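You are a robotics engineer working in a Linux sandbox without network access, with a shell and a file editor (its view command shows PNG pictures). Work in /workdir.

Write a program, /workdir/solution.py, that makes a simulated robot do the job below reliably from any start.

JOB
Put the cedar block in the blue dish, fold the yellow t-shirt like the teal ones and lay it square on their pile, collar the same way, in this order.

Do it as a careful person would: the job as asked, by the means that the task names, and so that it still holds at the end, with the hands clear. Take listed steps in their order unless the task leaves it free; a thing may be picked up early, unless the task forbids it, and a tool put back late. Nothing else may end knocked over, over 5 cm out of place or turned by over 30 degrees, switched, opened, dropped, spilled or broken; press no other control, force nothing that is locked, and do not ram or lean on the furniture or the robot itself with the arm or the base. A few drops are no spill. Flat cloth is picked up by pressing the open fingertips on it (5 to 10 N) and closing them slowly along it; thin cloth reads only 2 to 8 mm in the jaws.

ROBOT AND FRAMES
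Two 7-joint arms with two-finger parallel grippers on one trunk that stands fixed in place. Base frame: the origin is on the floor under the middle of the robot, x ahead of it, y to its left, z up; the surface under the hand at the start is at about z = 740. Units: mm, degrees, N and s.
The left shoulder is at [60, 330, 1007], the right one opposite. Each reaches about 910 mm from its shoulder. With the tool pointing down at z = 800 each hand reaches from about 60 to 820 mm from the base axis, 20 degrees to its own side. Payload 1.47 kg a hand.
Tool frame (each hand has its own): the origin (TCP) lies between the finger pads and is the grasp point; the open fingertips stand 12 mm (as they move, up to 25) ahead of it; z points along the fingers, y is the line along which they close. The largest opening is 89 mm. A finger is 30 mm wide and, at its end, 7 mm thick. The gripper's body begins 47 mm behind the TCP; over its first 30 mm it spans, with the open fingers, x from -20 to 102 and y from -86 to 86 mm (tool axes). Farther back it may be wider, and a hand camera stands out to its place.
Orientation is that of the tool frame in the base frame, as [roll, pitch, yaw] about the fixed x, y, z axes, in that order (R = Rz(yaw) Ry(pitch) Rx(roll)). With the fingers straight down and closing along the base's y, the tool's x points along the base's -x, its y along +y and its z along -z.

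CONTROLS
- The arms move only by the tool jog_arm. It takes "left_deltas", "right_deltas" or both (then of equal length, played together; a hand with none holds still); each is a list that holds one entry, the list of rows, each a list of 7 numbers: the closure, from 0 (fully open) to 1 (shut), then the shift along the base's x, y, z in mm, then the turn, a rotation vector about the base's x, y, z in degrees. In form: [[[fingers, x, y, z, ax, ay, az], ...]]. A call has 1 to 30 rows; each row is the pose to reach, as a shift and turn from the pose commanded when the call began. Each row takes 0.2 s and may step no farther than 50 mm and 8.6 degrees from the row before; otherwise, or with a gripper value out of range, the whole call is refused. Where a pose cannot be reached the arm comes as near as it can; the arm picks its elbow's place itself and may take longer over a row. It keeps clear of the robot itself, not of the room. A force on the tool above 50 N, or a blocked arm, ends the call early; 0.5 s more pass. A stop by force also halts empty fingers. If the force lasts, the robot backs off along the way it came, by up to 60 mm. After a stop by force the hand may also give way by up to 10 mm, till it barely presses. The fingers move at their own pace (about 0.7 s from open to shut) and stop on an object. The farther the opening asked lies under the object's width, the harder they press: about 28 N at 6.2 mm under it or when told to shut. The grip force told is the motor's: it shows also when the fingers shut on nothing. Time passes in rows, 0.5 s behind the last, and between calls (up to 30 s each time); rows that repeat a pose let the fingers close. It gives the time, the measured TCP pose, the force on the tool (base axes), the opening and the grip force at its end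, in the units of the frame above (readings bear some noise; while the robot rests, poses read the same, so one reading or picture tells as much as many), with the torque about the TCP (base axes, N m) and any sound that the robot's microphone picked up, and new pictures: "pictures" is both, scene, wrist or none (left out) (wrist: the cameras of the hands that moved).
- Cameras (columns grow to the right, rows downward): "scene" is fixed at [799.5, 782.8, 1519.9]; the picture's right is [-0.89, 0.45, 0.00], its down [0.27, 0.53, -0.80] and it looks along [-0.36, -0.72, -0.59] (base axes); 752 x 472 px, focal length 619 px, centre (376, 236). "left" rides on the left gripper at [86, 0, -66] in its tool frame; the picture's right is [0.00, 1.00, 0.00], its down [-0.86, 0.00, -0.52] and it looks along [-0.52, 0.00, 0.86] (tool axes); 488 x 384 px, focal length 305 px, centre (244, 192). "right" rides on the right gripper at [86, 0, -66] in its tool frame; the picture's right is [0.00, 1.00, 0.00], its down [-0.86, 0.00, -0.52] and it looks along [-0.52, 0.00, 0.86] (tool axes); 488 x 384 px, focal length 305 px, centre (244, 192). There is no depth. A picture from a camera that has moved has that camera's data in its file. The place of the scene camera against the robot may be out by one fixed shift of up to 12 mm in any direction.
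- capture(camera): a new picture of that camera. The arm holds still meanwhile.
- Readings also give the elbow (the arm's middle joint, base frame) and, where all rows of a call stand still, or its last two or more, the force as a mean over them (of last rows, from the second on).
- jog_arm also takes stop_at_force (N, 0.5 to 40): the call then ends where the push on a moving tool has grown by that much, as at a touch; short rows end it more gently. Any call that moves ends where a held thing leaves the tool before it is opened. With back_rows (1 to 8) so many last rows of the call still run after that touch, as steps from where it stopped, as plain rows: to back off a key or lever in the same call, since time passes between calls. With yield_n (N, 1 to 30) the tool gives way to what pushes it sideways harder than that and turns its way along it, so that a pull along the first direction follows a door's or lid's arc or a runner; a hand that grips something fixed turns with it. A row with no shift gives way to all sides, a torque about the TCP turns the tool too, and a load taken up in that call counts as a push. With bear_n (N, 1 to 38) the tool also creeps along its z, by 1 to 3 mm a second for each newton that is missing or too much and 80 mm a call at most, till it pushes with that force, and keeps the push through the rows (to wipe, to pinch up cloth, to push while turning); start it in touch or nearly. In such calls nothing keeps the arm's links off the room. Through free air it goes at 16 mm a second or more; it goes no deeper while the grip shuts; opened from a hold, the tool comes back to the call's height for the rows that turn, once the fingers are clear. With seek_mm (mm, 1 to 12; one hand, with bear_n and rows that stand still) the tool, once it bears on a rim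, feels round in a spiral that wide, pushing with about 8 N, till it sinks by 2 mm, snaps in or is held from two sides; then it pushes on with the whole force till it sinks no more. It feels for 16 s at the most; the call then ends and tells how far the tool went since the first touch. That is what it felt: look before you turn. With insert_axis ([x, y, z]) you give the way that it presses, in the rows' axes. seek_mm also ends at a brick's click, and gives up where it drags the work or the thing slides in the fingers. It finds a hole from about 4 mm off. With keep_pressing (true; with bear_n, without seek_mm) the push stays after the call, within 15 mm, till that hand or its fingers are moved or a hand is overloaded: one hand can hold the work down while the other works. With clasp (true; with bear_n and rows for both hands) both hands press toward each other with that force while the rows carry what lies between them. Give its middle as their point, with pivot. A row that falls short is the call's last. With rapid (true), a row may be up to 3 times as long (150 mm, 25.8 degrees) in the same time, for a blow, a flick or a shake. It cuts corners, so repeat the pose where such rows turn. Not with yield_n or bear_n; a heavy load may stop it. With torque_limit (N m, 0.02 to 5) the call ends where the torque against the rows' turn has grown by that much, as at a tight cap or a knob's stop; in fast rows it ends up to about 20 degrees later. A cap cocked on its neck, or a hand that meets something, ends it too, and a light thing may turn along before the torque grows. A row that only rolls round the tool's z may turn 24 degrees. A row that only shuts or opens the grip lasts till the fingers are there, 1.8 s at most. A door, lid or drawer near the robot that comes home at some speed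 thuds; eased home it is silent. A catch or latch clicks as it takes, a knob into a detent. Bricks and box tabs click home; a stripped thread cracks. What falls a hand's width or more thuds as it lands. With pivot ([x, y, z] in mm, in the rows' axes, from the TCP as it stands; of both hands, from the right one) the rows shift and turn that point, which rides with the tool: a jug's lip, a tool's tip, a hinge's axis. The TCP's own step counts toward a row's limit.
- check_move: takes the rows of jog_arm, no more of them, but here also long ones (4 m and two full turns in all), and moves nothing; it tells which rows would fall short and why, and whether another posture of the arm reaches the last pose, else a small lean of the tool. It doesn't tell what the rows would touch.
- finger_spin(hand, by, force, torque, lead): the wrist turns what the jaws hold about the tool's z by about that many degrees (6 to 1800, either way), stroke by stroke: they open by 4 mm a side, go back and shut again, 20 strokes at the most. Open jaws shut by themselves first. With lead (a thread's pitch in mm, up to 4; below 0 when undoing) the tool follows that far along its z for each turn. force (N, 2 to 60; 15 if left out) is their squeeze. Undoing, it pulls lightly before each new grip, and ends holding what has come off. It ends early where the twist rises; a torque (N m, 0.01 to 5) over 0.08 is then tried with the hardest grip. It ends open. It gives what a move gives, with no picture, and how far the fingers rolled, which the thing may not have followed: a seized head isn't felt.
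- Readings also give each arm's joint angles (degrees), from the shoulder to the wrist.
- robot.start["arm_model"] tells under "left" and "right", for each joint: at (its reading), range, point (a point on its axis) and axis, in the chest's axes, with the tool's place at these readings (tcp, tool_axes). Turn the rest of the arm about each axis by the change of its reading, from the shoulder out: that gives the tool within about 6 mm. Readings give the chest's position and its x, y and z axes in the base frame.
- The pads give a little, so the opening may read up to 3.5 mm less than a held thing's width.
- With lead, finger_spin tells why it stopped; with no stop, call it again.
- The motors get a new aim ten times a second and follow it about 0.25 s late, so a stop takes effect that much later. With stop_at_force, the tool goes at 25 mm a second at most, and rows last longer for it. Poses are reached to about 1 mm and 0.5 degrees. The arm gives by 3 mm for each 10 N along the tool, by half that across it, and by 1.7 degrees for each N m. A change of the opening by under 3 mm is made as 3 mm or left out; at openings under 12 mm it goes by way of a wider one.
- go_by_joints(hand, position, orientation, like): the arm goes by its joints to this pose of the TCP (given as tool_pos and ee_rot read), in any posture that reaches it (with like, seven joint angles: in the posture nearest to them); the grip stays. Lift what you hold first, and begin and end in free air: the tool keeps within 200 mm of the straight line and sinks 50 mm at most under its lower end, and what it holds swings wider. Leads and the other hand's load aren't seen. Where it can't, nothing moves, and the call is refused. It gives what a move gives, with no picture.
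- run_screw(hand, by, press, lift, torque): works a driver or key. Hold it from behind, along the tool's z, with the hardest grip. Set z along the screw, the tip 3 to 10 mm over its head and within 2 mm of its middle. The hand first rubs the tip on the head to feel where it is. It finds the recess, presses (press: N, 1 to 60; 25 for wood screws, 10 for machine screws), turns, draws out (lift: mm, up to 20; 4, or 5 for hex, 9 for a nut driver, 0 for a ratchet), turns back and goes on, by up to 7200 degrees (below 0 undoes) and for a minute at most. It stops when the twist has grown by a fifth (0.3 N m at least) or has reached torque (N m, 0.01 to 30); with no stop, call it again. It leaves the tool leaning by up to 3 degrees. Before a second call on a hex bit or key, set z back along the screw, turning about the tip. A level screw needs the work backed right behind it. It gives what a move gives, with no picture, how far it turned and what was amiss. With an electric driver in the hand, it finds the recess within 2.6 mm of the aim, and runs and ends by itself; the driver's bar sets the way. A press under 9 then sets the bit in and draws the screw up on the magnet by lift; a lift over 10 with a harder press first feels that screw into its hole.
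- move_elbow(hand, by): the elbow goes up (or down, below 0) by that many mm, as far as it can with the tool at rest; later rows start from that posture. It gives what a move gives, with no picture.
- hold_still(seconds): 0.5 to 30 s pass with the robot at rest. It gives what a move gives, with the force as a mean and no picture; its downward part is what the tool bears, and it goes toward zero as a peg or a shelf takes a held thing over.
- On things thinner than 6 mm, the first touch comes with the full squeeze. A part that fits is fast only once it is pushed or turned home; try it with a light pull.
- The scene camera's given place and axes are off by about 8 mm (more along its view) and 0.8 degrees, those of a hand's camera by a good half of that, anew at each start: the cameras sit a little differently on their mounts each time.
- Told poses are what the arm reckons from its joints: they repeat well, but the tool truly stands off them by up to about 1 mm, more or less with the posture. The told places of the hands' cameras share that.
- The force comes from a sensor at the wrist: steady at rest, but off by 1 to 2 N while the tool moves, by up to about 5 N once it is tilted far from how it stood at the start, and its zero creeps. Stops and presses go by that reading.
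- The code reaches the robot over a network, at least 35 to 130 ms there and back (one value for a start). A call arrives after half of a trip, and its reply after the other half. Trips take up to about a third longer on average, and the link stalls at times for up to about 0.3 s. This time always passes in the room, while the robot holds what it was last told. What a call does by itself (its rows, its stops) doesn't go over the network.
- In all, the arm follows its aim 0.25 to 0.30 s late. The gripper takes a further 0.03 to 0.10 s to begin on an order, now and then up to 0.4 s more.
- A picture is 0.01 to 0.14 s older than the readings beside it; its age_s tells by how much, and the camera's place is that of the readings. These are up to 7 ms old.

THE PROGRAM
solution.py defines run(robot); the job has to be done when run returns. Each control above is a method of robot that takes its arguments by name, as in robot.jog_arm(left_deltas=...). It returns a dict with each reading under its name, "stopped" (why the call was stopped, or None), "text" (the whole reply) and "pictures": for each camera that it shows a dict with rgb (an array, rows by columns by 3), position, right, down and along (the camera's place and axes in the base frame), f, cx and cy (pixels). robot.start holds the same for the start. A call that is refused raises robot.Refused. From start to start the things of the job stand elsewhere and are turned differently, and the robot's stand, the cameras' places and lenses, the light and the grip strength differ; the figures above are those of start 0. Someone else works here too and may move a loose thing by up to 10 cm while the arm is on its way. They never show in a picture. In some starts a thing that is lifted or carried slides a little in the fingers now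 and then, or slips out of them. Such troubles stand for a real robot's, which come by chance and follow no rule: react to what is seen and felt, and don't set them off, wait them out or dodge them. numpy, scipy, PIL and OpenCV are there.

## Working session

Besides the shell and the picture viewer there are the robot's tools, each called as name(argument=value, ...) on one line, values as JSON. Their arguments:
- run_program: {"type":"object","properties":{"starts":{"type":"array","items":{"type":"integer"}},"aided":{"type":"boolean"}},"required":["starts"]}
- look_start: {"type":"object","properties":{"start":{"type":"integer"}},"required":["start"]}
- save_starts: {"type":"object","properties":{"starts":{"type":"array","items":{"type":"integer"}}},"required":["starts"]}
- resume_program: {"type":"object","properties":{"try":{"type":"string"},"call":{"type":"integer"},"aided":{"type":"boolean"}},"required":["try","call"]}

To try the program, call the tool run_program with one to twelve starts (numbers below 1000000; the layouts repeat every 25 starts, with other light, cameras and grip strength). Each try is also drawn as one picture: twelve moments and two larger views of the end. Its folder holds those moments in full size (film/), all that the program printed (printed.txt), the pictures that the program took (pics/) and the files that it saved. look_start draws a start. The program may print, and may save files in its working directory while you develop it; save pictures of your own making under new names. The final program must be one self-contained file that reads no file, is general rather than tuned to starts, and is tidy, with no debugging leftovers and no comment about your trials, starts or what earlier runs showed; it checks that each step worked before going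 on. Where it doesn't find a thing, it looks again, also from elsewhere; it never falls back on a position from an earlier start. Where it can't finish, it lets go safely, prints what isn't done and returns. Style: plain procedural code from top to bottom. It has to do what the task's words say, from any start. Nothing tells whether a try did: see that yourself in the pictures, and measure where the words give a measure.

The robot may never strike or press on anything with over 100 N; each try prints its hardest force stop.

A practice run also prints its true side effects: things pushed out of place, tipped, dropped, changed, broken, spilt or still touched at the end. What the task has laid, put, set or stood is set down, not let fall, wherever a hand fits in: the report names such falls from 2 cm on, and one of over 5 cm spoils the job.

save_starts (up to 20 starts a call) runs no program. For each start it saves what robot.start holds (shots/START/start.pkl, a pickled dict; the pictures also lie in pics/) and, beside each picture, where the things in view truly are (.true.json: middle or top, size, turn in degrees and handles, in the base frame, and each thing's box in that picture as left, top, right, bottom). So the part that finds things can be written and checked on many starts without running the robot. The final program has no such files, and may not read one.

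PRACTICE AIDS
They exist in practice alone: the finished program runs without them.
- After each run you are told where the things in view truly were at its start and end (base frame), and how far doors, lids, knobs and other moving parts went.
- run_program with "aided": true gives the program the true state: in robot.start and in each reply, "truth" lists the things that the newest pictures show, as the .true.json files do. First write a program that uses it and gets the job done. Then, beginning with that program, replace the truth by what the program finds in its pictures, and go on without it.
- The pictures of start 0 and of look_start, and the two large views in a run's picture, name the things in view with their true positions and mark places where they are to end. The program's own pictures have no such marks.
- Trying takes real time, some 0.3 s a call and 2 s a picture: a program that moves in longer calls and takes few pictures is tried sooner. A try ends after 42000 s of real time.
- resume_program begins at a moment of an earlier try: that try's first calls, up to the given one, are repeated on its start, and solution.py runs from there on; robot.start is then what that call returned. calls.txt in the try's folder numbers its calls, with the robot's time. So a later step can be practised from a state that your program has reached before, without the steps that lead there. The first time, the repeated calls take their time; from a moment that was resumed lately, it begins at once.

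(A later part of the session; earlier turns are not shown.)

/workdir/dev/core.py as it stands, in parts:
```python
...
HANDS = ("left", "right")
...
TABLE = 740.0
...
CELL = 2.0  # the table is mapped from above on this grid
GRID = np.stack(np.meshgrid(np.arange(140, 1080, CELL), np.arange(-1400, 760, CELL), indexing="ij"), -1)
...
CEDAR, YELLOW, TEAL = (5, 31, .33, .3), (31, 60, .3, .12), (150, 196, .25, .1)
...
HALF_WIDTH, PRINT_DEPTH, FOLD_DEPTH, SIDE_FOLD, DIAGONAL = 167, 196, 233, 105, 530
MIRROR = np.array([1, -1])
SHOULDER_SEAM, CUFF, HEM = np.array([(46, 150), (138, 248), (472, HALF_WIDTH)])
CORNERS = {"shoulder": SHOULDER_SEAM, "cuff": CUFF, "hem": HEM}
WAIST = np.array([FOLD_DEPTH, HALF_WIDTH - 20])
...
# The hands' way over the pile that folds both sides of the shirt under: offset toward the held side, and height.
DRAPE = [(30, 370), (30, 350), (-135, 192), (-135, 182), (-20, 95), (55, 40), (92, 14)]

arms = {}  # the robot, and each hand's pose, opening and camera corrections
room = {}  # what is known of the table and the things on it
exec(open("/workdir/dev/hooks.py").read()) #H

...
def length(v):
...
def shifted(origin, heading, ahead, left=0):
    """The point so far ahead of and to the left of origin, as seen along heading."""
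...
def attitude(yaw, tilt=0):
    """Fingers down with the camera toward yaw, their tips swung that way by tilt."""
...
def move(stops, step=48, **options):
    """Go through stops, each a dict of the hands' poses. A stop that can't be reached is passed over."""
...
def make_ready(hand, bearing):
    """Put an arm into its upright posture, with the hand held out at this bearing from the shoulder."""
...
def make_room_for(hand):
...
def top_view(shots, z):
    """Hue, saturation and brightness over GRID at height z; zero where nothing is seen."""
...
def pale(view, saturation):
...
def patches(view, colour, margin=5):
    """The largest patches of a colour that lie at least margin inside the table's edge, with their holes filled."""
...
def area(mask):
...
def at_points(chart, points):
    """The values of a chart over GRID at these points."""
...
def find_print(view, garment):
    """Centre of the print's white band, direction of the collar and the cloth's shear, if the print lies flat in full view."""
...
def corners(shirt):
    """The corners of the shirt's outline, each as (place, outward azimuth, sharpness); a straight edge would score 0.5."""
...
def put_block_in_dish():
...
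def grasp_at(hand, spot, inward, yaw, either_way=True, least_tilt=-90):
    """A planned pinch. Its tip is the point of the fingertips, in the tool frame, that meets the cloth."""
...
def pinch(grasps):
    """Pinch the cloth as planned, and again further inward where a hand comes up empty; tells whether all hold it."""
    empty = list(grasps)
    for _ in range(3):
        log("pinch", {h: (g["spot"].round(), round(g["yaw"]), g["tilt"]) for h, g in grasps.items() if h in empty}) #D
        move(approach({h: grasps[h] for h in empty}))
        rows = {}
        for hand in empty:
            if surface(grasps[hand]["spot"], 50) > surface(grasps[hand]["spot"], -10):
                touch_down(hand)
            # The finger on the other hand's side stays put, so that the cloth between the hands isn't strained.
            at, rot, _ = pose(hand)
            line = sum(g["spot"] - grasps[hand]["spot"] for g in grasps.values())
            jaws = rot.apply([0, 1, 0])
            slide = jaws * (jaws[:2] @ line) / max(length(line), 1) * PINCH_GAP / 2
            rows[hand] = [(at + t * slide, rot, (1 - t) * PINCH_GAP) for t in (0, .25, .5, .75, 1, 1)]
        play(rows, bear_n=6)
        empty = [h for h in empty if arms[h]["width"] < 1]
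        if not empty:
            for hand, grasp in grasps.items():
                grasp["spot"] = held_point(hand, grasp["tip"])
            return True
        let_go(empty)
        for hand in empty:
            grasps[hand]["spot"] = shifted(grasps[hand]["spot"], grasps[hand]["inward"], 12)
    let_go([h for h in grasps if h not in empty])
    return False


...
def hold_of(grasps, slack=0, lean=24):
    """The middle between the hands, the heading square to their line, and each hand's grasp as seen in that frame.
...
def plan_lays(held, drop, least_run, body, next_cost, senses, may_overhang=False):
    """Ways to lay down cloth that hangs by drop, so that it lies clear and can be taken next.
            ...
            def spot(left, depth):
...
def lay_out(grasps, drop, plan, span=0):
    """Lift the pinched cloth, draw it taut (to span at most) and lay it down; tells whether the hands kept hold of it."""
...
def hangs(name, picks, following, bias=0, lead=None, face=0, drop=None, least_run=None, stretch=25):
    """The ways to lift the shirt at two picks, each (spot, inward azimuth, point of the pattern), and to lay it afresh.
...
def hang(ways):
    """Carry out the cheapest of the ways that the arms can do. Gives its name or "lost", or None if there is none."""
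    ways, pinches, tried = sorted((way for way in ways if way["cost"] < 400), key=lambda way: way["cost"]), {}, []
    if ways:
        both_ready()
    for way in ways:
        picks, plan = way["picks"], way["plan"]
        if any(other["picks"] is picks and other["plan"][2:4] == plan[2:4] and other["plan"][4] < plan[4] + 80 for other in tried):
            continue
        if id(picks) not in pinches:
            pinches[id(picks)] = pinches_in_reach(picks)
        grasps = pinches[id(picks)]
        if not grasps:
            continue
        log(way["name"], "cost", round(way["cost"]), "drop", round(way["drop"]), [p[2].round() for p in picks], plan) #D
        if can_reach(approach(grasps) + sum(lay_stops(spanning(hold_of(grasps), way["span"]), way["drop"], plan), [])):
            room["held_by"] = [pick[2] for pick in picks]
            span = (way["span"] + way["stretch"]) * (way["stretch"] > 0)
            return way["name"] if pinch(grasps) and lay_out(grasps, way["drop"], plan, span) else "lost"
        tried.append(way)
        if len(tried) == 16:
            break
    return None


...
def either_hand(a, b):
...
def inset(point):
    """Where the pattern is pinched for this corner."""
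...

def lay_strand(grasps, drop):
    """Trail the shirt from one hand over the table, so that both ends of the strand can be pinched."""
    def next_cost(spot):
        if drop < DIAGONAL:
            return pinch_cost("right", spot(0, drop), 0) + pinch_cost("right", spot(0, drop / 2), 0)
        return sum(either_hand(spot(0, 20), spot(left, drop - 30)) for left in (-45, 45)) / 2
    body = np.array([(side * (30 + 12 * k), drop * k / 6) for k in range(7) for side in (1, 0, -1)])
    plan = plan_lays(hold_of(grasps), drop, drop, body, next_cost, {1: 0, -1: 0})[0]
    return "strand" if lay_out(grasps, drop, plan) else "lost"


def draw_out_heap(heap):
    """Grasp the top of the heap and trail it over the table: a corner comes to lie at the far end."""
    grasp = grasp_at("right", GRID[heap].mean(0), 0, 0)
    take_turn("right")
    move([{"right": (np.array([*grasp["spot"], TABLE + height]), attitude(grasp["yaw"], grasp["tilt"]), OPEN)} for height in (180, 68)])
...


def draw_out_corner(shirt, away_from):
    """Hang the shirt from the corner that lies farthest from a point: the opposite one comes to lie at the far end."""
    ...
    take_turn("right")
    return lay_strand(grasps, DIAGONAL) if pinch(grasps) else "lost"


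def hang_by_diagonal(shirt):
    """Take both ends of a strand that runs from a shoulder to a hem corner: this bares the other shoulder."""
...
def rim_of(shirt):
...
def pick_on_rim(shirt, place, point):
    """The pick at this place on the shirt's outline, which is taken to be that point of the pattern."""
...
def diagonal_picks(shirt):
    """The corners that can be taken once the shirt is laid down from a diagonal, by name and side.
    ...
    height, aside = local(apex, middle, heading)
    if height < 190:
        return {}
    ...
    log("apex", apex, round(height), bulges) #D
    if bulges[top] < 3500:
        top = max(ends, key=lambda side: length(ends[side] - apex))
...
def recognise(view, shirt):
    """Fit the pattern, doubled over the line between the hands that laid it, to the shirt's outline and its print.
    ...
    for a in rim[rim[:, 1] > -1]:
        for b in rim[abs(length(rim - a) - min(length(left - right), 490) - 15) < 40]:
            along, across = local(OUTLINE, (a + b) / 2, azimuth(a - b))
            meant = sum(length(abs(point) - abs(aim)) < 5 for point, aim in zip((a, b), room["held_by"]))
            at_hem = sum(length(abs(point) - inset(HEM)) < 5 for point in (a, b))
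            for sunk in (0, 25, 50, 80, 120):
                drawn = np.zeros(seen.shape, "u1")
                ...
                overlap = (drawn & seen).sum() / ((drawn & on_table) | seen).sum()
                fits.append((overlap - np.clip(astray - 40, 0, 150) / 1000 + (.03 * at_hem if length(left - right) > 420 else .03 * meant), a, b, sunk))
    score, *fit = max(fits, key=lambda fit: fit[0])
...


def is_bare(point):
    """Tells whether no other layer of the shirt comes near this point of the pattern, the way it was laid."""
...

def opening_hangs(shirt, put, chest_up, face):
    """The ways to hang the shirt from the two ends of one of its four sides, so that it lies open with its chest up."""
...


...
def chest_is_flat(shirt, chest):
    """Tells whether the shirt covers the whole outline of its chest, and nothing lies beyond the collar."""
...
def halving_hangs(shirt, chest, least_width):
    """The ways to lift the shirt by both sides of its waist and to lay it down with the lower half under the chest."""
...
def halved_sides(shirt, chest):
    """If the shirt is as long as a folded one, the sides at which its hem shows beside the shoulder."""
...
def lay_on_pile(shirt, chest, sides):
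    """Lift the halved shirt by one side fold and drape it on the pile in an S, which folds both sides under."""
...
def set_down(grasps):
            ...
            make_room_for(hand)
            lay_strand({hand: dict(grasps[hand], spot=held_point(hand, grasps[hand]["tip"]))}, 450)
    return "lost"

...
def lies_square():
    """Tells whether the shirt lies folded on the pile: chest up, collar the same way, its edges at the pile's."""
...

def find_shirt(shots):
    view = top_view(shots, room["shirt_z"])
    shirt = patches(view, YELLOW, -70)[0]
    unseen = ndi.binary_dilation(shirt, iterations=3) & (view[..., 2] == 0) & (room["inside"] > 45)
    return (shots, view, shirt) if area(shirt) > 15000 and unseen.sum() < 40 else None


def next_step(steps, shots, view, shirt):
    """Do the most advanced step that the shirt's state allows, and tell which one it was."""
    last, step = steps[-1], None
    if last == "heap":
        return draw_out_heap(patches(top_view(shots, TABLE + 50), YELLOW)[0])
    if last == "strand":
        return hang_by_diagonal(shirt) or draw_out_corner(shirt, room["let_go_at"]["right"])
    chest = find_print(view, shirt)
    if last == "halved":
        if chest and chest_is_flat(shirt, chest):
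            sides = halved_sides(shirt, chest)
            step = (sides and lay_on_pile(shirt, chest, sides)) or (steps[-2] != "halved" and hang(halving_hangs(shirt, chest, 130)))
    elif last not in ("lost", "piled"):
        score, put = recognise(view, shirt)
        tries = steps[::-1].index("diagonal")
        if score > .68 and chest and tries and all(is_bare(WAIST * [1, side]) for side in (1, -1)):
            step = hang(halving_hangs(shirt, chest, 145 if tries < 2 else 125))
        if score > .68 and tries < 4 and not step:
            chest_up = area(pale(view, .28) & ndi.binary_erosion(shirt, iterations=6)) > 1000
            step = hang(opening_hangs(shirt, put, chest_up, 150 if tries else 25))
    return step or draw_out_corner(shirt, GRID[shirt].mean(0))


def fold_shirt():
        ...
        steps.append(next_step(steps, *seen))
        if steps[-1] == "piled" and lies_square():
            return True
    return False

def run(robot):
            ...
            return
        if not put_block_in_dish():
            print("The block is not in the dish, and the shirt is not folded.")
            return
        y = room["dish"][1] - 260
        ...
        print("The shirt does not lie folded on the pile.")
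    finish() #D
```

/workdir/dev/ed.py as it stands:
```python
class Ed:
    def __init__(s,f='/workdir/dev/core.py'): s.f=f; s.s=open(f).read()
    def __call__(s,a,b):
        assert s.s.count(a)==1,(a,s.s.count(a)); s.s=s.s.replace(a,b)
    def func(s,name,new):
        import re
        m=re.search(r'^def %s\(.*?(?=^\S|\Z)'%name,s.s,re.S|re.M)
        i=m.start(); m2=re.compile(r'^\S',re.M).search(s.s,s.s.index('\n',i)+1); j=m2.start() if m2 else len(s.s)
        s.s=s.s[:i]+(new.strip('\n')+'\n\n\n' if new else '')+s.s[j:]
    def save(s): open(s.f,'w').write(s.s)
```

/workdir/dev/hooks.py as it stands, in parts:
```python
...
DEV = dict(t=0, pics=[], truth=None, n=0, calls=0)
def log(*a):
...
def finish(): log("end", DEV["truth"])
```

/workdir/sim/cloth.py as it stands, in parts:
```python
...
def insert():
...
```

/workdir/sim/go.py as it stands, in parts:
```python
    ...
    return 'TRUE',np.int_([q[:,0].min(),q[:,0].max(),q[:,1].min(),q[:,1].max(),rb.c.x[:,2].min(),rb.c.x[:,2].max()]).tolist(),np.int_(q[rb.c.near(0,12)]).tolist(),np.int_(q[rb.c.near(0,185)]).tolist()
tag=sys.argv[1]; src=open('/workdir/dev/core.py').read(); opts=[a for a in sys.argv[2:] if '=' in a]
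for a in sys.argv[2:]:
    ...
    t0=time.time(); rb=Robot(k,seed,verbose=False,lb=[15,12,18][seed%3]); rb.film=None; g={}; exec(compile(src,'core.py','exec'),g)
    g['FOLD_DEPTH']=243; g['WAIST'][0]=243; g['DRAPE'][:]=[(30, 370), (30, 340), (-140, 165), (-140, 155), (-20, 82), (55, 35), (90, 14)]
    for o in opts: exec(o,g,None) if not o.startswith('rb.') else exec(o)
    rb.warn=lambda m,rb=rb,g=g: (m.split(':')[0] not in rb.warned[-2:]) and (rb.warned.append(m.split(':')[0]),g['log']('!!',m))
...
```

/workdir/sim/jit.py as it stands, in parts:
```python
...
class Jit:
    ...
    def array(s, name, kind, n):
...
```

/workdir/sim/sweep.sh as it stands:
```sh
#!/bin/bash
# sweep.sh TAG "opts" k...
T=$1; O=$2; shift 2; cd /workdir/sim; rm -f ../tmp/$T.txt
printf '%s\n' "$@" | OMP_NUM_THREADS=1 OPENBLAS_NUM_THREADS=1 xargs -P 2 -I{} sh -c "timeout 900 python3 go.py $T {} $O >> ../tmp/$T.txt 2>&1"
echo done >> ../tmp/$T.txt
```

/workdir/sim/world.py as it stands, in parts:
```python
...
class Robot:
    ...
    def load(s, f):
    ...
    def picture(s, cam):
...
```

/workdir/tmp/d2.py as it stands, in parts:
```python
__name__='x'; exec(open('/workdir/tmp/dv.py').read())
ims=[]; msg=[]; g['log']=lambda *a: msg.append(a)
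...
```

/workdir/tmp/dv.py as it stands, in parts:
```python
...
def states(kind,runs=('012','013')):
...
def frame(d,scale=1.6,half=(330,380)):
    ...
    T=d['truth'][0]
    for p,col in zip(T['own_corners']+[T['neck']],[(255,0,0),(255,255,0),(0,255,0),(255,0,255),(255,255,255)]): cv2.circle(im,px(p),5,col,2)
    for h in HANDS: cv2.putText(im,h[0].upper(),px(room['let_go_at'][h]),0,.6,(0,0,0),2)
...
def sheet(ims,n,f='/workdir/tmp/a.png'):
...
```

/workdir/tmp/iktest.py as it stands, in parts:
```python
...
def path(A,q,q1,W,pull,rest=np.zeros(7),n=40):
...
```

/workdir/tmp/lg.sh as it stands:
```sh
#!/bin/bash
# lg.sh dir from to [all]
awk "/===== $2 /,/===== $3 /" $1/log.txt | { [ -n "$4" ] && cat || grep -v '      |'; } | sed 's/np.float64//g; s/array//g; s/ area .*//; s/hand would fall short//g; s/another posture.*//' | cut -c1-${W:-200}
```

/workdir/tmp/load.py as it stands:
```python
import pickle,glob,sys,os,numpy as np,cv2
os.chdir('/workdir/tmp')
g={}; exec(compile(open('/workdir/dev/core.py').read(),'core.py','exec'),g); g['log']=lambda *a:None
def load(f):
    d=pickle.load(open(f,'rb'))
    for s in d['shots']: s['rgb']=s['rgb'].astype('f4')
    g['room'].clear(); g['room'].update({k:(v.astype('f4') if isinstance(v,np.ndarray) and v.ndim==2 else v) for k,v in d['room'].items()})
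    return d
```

View /workdir/tmp/a.png

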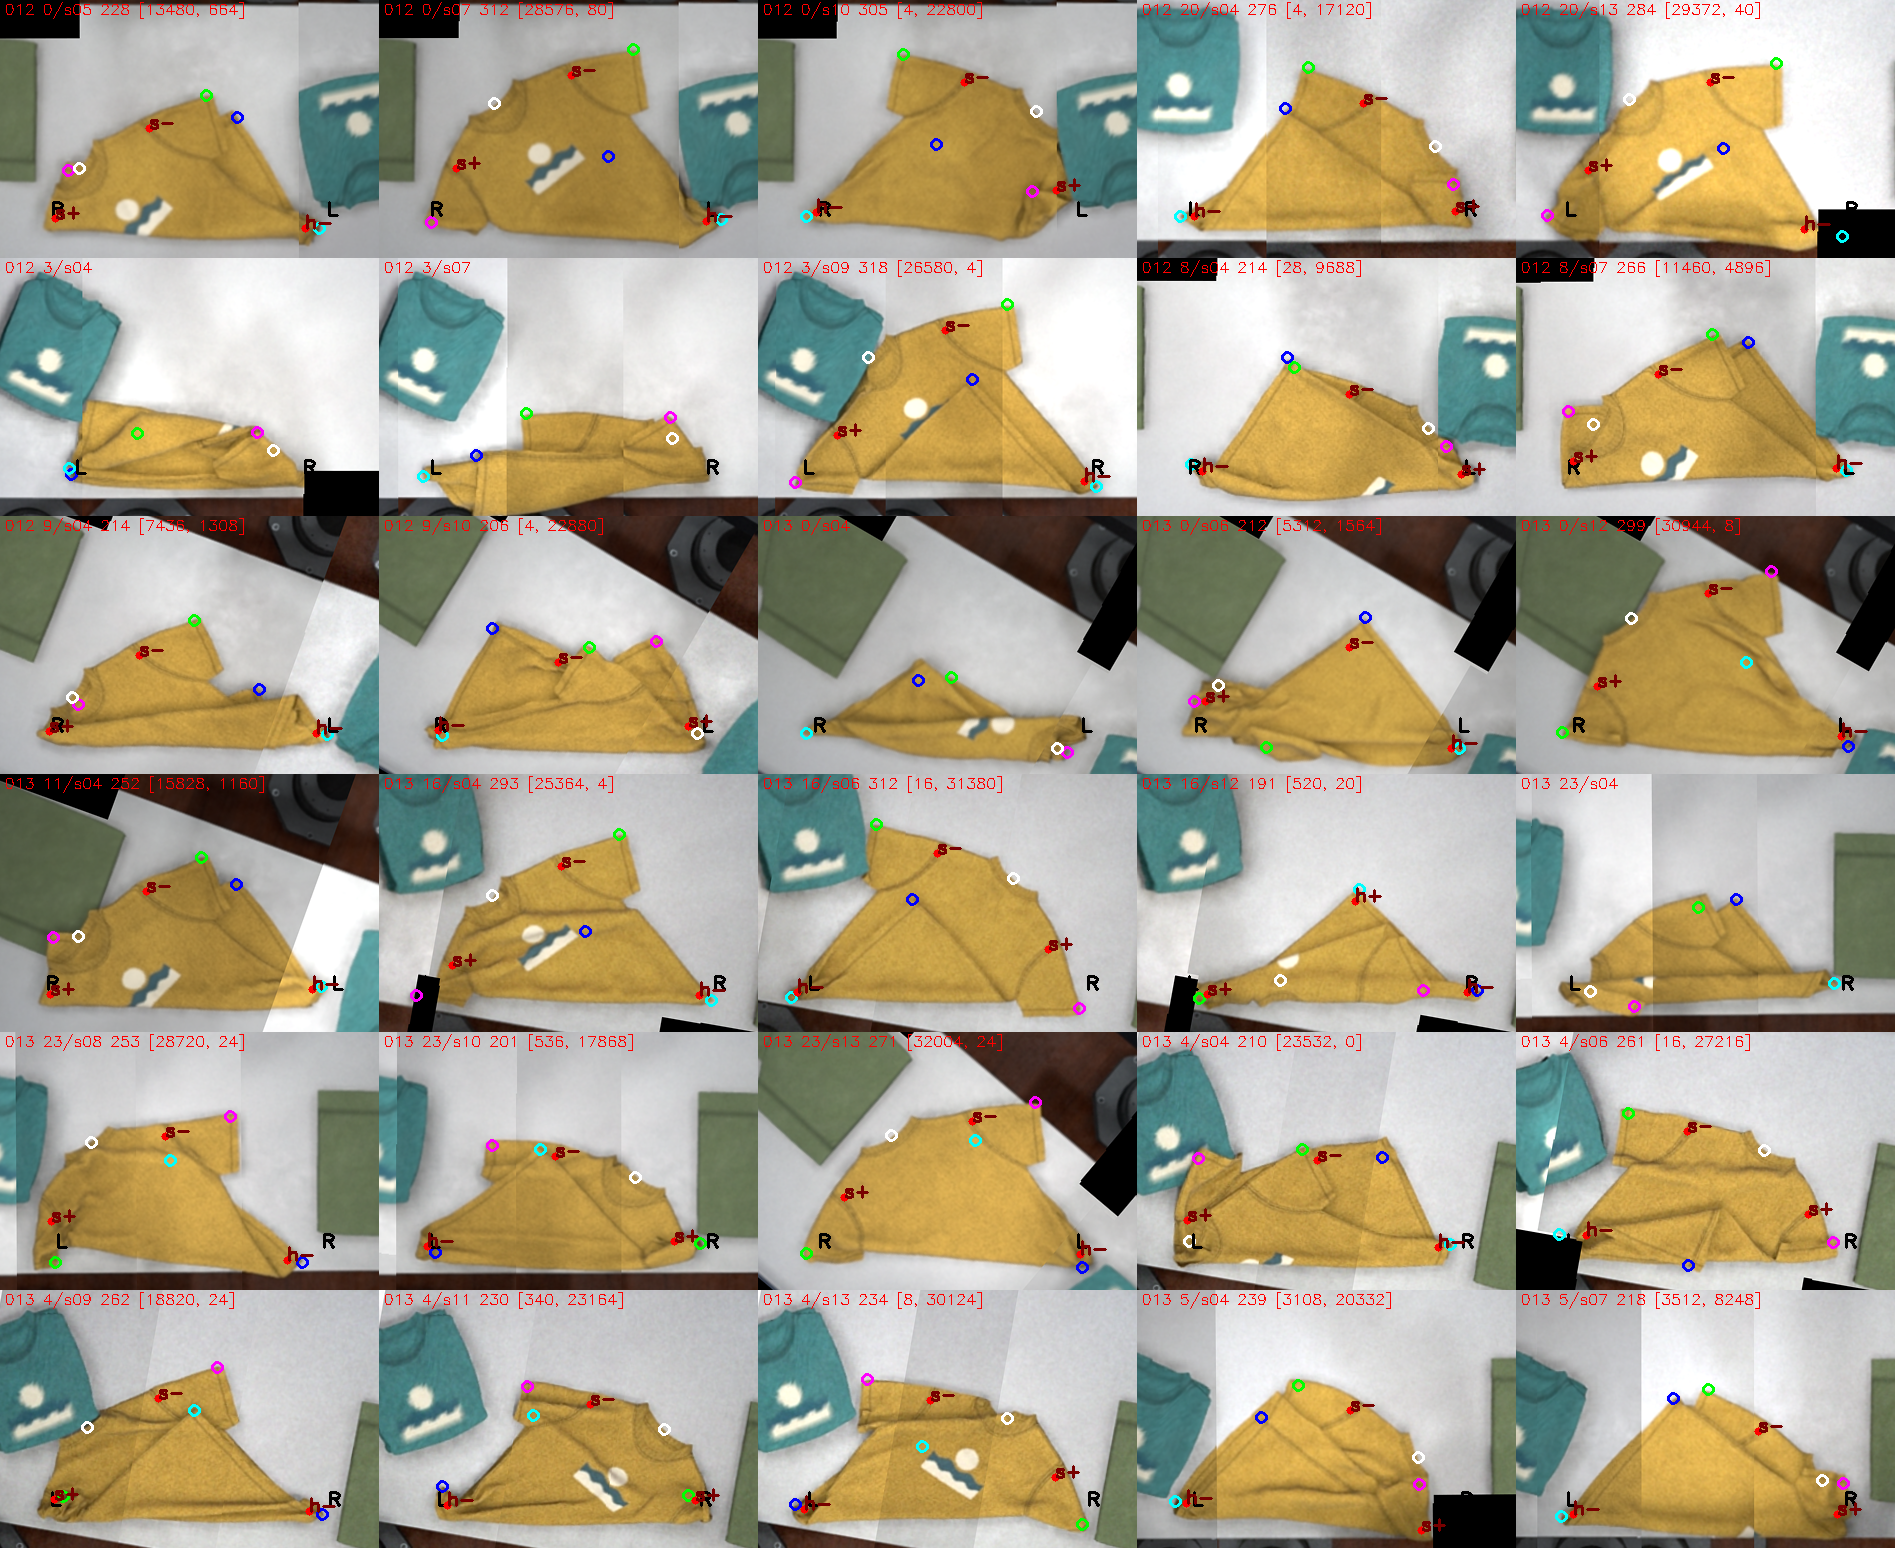

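```bash
cd /workdir; cat > tmp/d3.py <<'E'
__name__='x'; exec(open('/workdir/tmp/dv.py').read())
ims=[]
for f in states(['heap']):
    d=load(f); view=top_view(d['shots'],TABLE+5); shirt=patches(view,YELLOW,-70)[0]; c=GRID[shirt].mean(0); sc=.9
    P=shifted(c,0,*np.meshgrid(np.arange(190,-190,-sc),np.arange(200,-200,-sc),indexing='ij'))
    rgb=np.clip(cv2.cvtColor(view,cv2.COLOR_HSV2BGR)*210,0,255).astype('u1'); ij=((P-GRID[0,0])/CELL).astype('f4'); im=cv2.remap(rgb,ij[...,1],ij[...,0],cv2.INTER_CUBIC)
    px=lambda p:(int((200-(p[1]-c[1]))/sc),int((190-(p[0]-c[0]))/sc)); T=d['truth'][0]
    for p,col in zip(T['own_corners']+[T['neck']],[(255,0,0),(255,255,0),(0,255,0),(255,0,255),(255,255,255)]): cv2.circle(im,px(p),6,col,2)
    for k in corners(shirt): cv2.circle(im,px(k[0]),3,(0,0,255),-1); cv2.putText(im,'%.2f'%k[2],px(k[0]),0,.5,(0,0,255))
    cv2.putText(im,f[14:-4].replace('_start',' '),(4,14),0,.5,(0,0,255)); ims.append(im)
sheet(ims,4)
E
python3 tmp/d3.py
```

```text
(no output)
```

View /workdir/tmp/a.png

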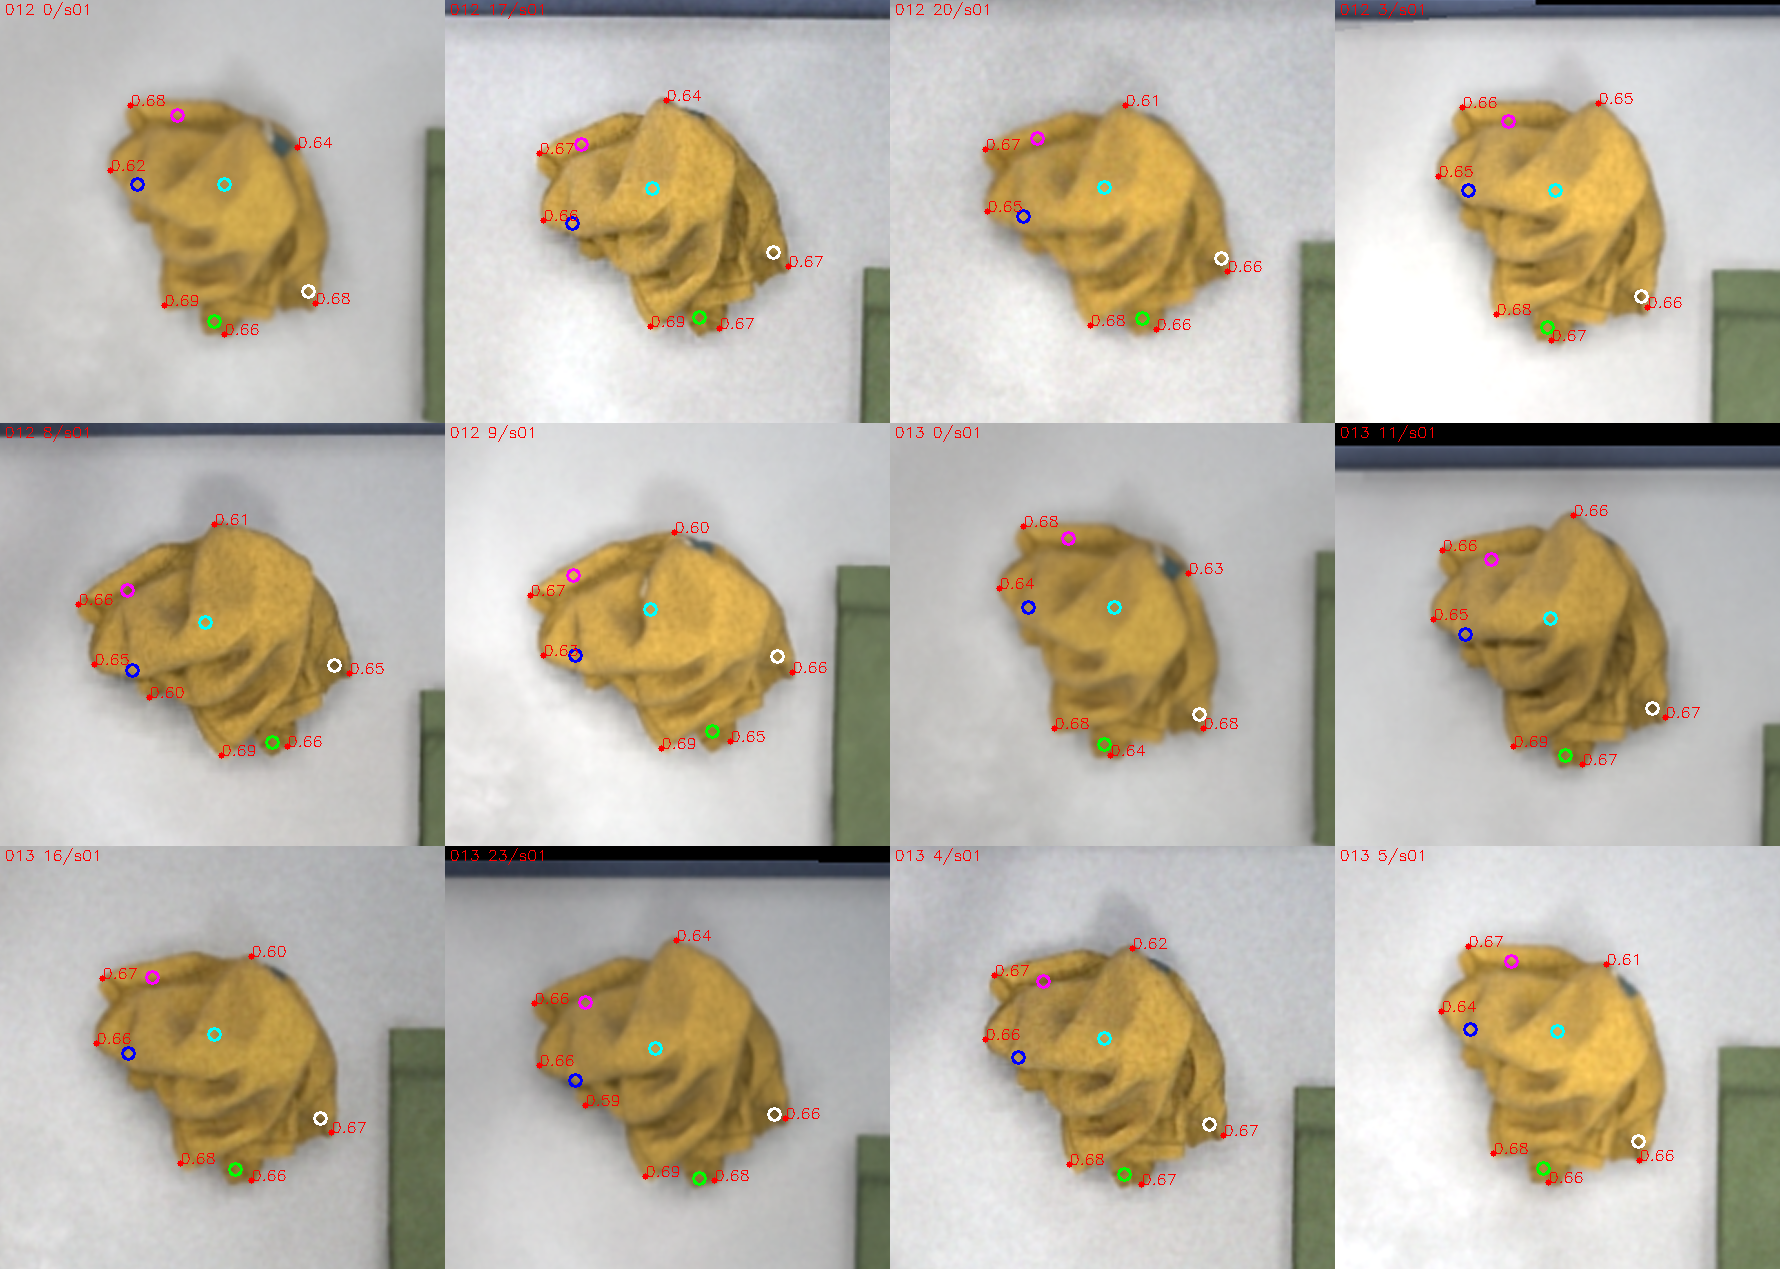

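```bash
cd /workdir; cat > tmp/e.py <<'E'
import sys; sys.path.insert(0,'/workdir/dev')
from ed import Ed
e=Ed()
e.func('draw_out_heap','')
e('DRAPE = [(30, 370), (30, 350), (-135, 192), (-135, 182), (-20, 95), (55, 40), (92, 14)]','DRAPE = [(20, 370), (20, 350), (-146, 193), (-146, 184), (-30, 95), (46, 40), (84, 14)]')
e('if height < 190:','if height < 170:')
e('if bulges[top] < 3500:','if bulges[top] < 6500:')
e('empty = [h for h in empty if arms[h]["width"] < 1]','empty = [h for h in empty if arms[h]["width"] < 1.5]')
e('if len(tried) == 16:','if len(tried) == 30:')
e.func('lay_strand','''
def lay_strand(grasps):
    """Trail the shirt from one hand over the table, so that both ends of the strand can be pinched."""
    def next_cost(spot):
        return sum(either_hand(spot(0, 20), spot(left, DIAGONAL - 30)) for left in (-45, 45)) / 2
    body = np.array([(side * (30 + 12 * k), DIAGONAL * k / 6) for k in range(7) for side in (1, 0, -1)])
    plan = plan_lays(hold_of(grasps), DIAGONAL, DIAGONAL, body, next_cost, {1: 0, -1: 0})[0]
    return "strand" if lay_out(grasps, DIAGONAL, plan) else "lost"
''')
e('lay_strand(grasps, DIAGONAL) if','lay_strand(grasps) if')
e('["tip"]))}, 450)','["tip"]))})')
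e.func('pick_at','''
def open_picks(shirt, put):
    """The corners of the pattern, by name and side, that lie at the shirt's edge with no other layer near them."""
    picks = {}
    for name, corner in CORNERS.items():
        edge = rim_of(shirt) if name == "shoulder" else np.array([found[0] for found in corners(shirt)])
        for side in (1, -1):
            place = put(corner * [1, side])
            seen = edge[length(edge - place).argmin()]
            log("pick", name, side, place.round(), seen, is_bare(corner * [1, side])) #D
            if is_bare(corner * [1, side]) and at_points(room["inside"], place) > 0 and length(seen - place) < 75:
                picks[name, side] = pick_on_rim(shirt, seen, corner * [1, side])
    return picks
''')
e.func('opening_hangs','''
def opening_hangs(shirt, picks, chest_up, face):
    """The ways to hang the shirt from the two ends of one of its four sides, so that it lies open with its chest up.

    The strip beyond the hands folds toward the face that was underneath: along a side, it must not be the chest.
    """
    def following(put):
        again = np.minimum(*(either_hand(put(inset(corner)), put(inset(corner * MIRROR))) for corner in (HEM, SHOULDER_SEAM)))
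        sun = put(np.array([PRINT_DEPTH - 50, 0]))
        unseen = 2 * np.maximum(0, 40 - at_points(room["inside"], sun)) + np.clip(70 - at_points(room["from_pile"], sun), 0, 70) / 2
        return np.minimum(1.5 * either_hand(put(WAIST), put(WAIST * MIRROR)) + unseen, 100 + again) + again / 3
    sides = [("shoulders", ("shoulder", 1), ("shoulder", -1), 0, 350), ("hem", ("hem", 1), ("hem", -1), 5, 460)]
    sides += [("side", ("shoulder" if ("shoulder", side) in picks else "cuff", side), ("hem", side), 15 if chest_up else 40, None)
              for side in (1, -1)]
    room["strip_under"] = chest_up
    return [way for name, a, b, bias, least_run in sides if a in picks and b in picks
            for way in hangs(name, [picks[a], picks[b]], following, bias, GRID[shirt].mean(0), face if chest_up else -face, least_run=least_run)]
''')
e.func('find_shirt','''
def find_shirt(shots):
    """The pictures, their view from above and the shirt in it, if all of its outline is seen."""
    view = top_view(shots, room["shirt_z"])
    shirt = patches(view, YELLOW, -70)[0]
    unseen = ndi.binary_dilation(shirt, iterations=3) & (view[..., 2] == 0) & (room["inside"] > (0 if len(shots) < 6 else 45))
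    return (shots, view, shirt) if area(shirt) > 15000 and unseen.sum() < 40 else None


def find_chest(shots, view, shirt):
    """The shirt's print, from the joined view or, where that has a seam through it, from a single picture."""
    views = (top_view([shot], room["shirt_z"]) for shot in shots)
    return find_print(view, shirt) or next(filter(None, (find_print(single, shirt & (single[..., 2] > 0)) for single in views)), None)
''')
e.func('next_step','''
def next_step(steps, shots, view, shirt):
    """Do the most advanced step that the shirt's state allows, and tell which one it was."""
    last, step = steps[-1], None
    if last == "strand":
        return hang_by_diagonal(shirt) or draw_out_corner(shirt, room["let_go_at"]["right"])
    chest = find_chest(shots, view, shirt)
    chest_up = area(pale(view, .28) & ndi.binary_erosion(shirt, iterations=6)) > 1000
    if last == "diagonal":
        step = hang(opening_hangs(shirt, diagonal_picks(shirt), chest_up, 40))
    elif last in ("shoulders", "hem", "side"):
        score, put = recognise(view, shirt)
        tries = steps[::-1].index("diagonal")
        if score > .7 and chest and all(is_bare(WAIST * [1, side]) for side in (1, -1)):
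            step = hang(halving_hangs(shirt, chest, 125 if room["strip_under"] or tries > 2 else 148))
        if score > .7 and tries < 5 and not step:
            step = hang(opening_hangs(shirt, open_picks(shirt, put), chest_up, 150))
    elif last == "halved" and chest and chest_is_flat(shirt, chest):
        sides = halved_sides(shirt, chest)
        step = (sides and lay_on_pile(shirt, chest, sides)) or (steps[-2] != "halved" and hang(halving_hangs(shirt, chest, 125)))
    return step or draw_out_corner(shirt, GRID[shirt].mean(0))
''')
e('''            at_hem = sum(length(abs(point) - inset(HEM)) < 5 for point in (a, b))
''','')
e('(.03 * at_hem if length(left - right) > 420 else .03 * meant)','.03 * meant')
e('abs(length(rim - a) - min(length(left - right), 490) - 15) < 40','abs(length(rim - a) - length(left - right) - 15) < 40')
e('''        if steps[-1] == "piled" and lies_square():
''','''        if steps[-1] == "piled" and lies_square():
            pat() #D
''')
e('''    finish() #D''','''    if not put_block_in_dish():
        print("The block is no longer in the dish.")
    finish() #D''')
e.save()
h=open('/workdir/dev/hooks.py').read()
if 'def pat' not in h:
    h+='''def pat():
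    if not DEV["truth"]: return
    c, hd = room["pile"]; hand = HANDS[int(c[1] < 0)]; make_room_for(hand); make_ready(hand, -25 if hand == "left" else 10)
    for a, l in ((-95, 0), (-90, -60), (-90, 60), (0, -70), (0, 70)):
        g = grasp_at(hand, shifted(c, hd, a, l), 0, hd + 90 * (a == 0)); rot = attitude(g["yaw"], g["tilt"]); p = np.array([*g["spot"], room["pile_top"] + 70]) - rot.apply([0, 0, 15])
        move([{hand: (p, rot, 70)}]); move([{hand: (p - [0, 0, 58], rot, 70)}], step=20); move([{hand: (p, rot, 70)}])
    log("patted"); lies_square()
'''
    open('/workdir/dev/hooks.py','w').write(h)
E
python3 tmp/e.py; sed -i 's/^    for o in opts: exec/    g["pat"]=lambda:None\n    for o in opts: exec/; s/\[(30, 370), (30, 340), (-140, 165), (-140, 155), (-20, 82), (55, 35), (90, 14)\]/[(22, 370), (22, 340), (-146, 165), (-146, 155), (-28, 82), (47, 35), (82, 14)]/' sim/go.py; sim/sweep.sh I "MOST_STEPS=10" 4:1 12:1 16:1 23:1 0:1 11:0 17:1 7:1; python3 tmp/sum.py I; grep -A12 Traceback tmp/I.txt; grep -h "^11:0" tmp/H.txt | cut -c1-200;  W=250 tmp/lg.sh tmp/H/11_0 1 3
```

```text
Still running in the background as job /tmp/bash_jobs.1000/8ff4093a907e (pid 4310).
```

```bash
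cd /workdir; cat /tmp/bash_jobs.1000/8ff4093a907e/std*; python3 tmp/grid.py tmp/a.png 0.55 9 'v[01]*.png' tmp/I/{4_1,12_1,16_1,23_1,0_1,17_1,7_1,11_0}
```

```text
0_1   10  s s s s D s D S S | [] []
4_1   10  s s D S S S s D S | [] []
7_1   10  s s D S T T s D S | [] []
11_0  10  s s D s D S s D S | [] []
12_1  10  s s D H T s D H S | [] []
16_1  10  s s D S F s D T F | [] []
17_1  10  s s D H s D S F s | [] []
23_1  10  s s D T s D T s s | [] []
11:0 t 108 active 48 real 64 2 ['heap', 'strand']  [] ('TRUE', [-808, -532, 300, 535, -41206, -40972], [-793, 447], [-675, 415]) []
 46.9 ===== 1 ['heap']
 57.5 plan 0.0 [ 660. -100.] -80 1 435.0
 69.5 print [515.  70.] 8.0 sun 51 0 band [ 26. 118.] 3012 1560
 69.5 pile (([596.06052029,  81.00361286]), (7.9834504022999795))
 69.5 ===== 2 ['heap', 'strand']
 69.5 strand (([686., -64.]), (80.00564937653284), np.float32(0.58932716)) (([ 602., -304.]), (-130.0287761164057), np.float32(0.7231245)) 254.28
 76.1 pinch {'right': (([ 755., -273.]), -30, (0.))}
 80.7 plan 10.32 [440. -20.] -60 1 606.67
108.0 end [{'own_corners': [[2.0, 380.0, -41025.0], [-120.0, 334.0, -41040.0], [-58.0, 514.0, -41048.0], [-212.0, 274.0, -41019.0]], 'neck': [-252.0, 413.0, -41060.0]}]
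```

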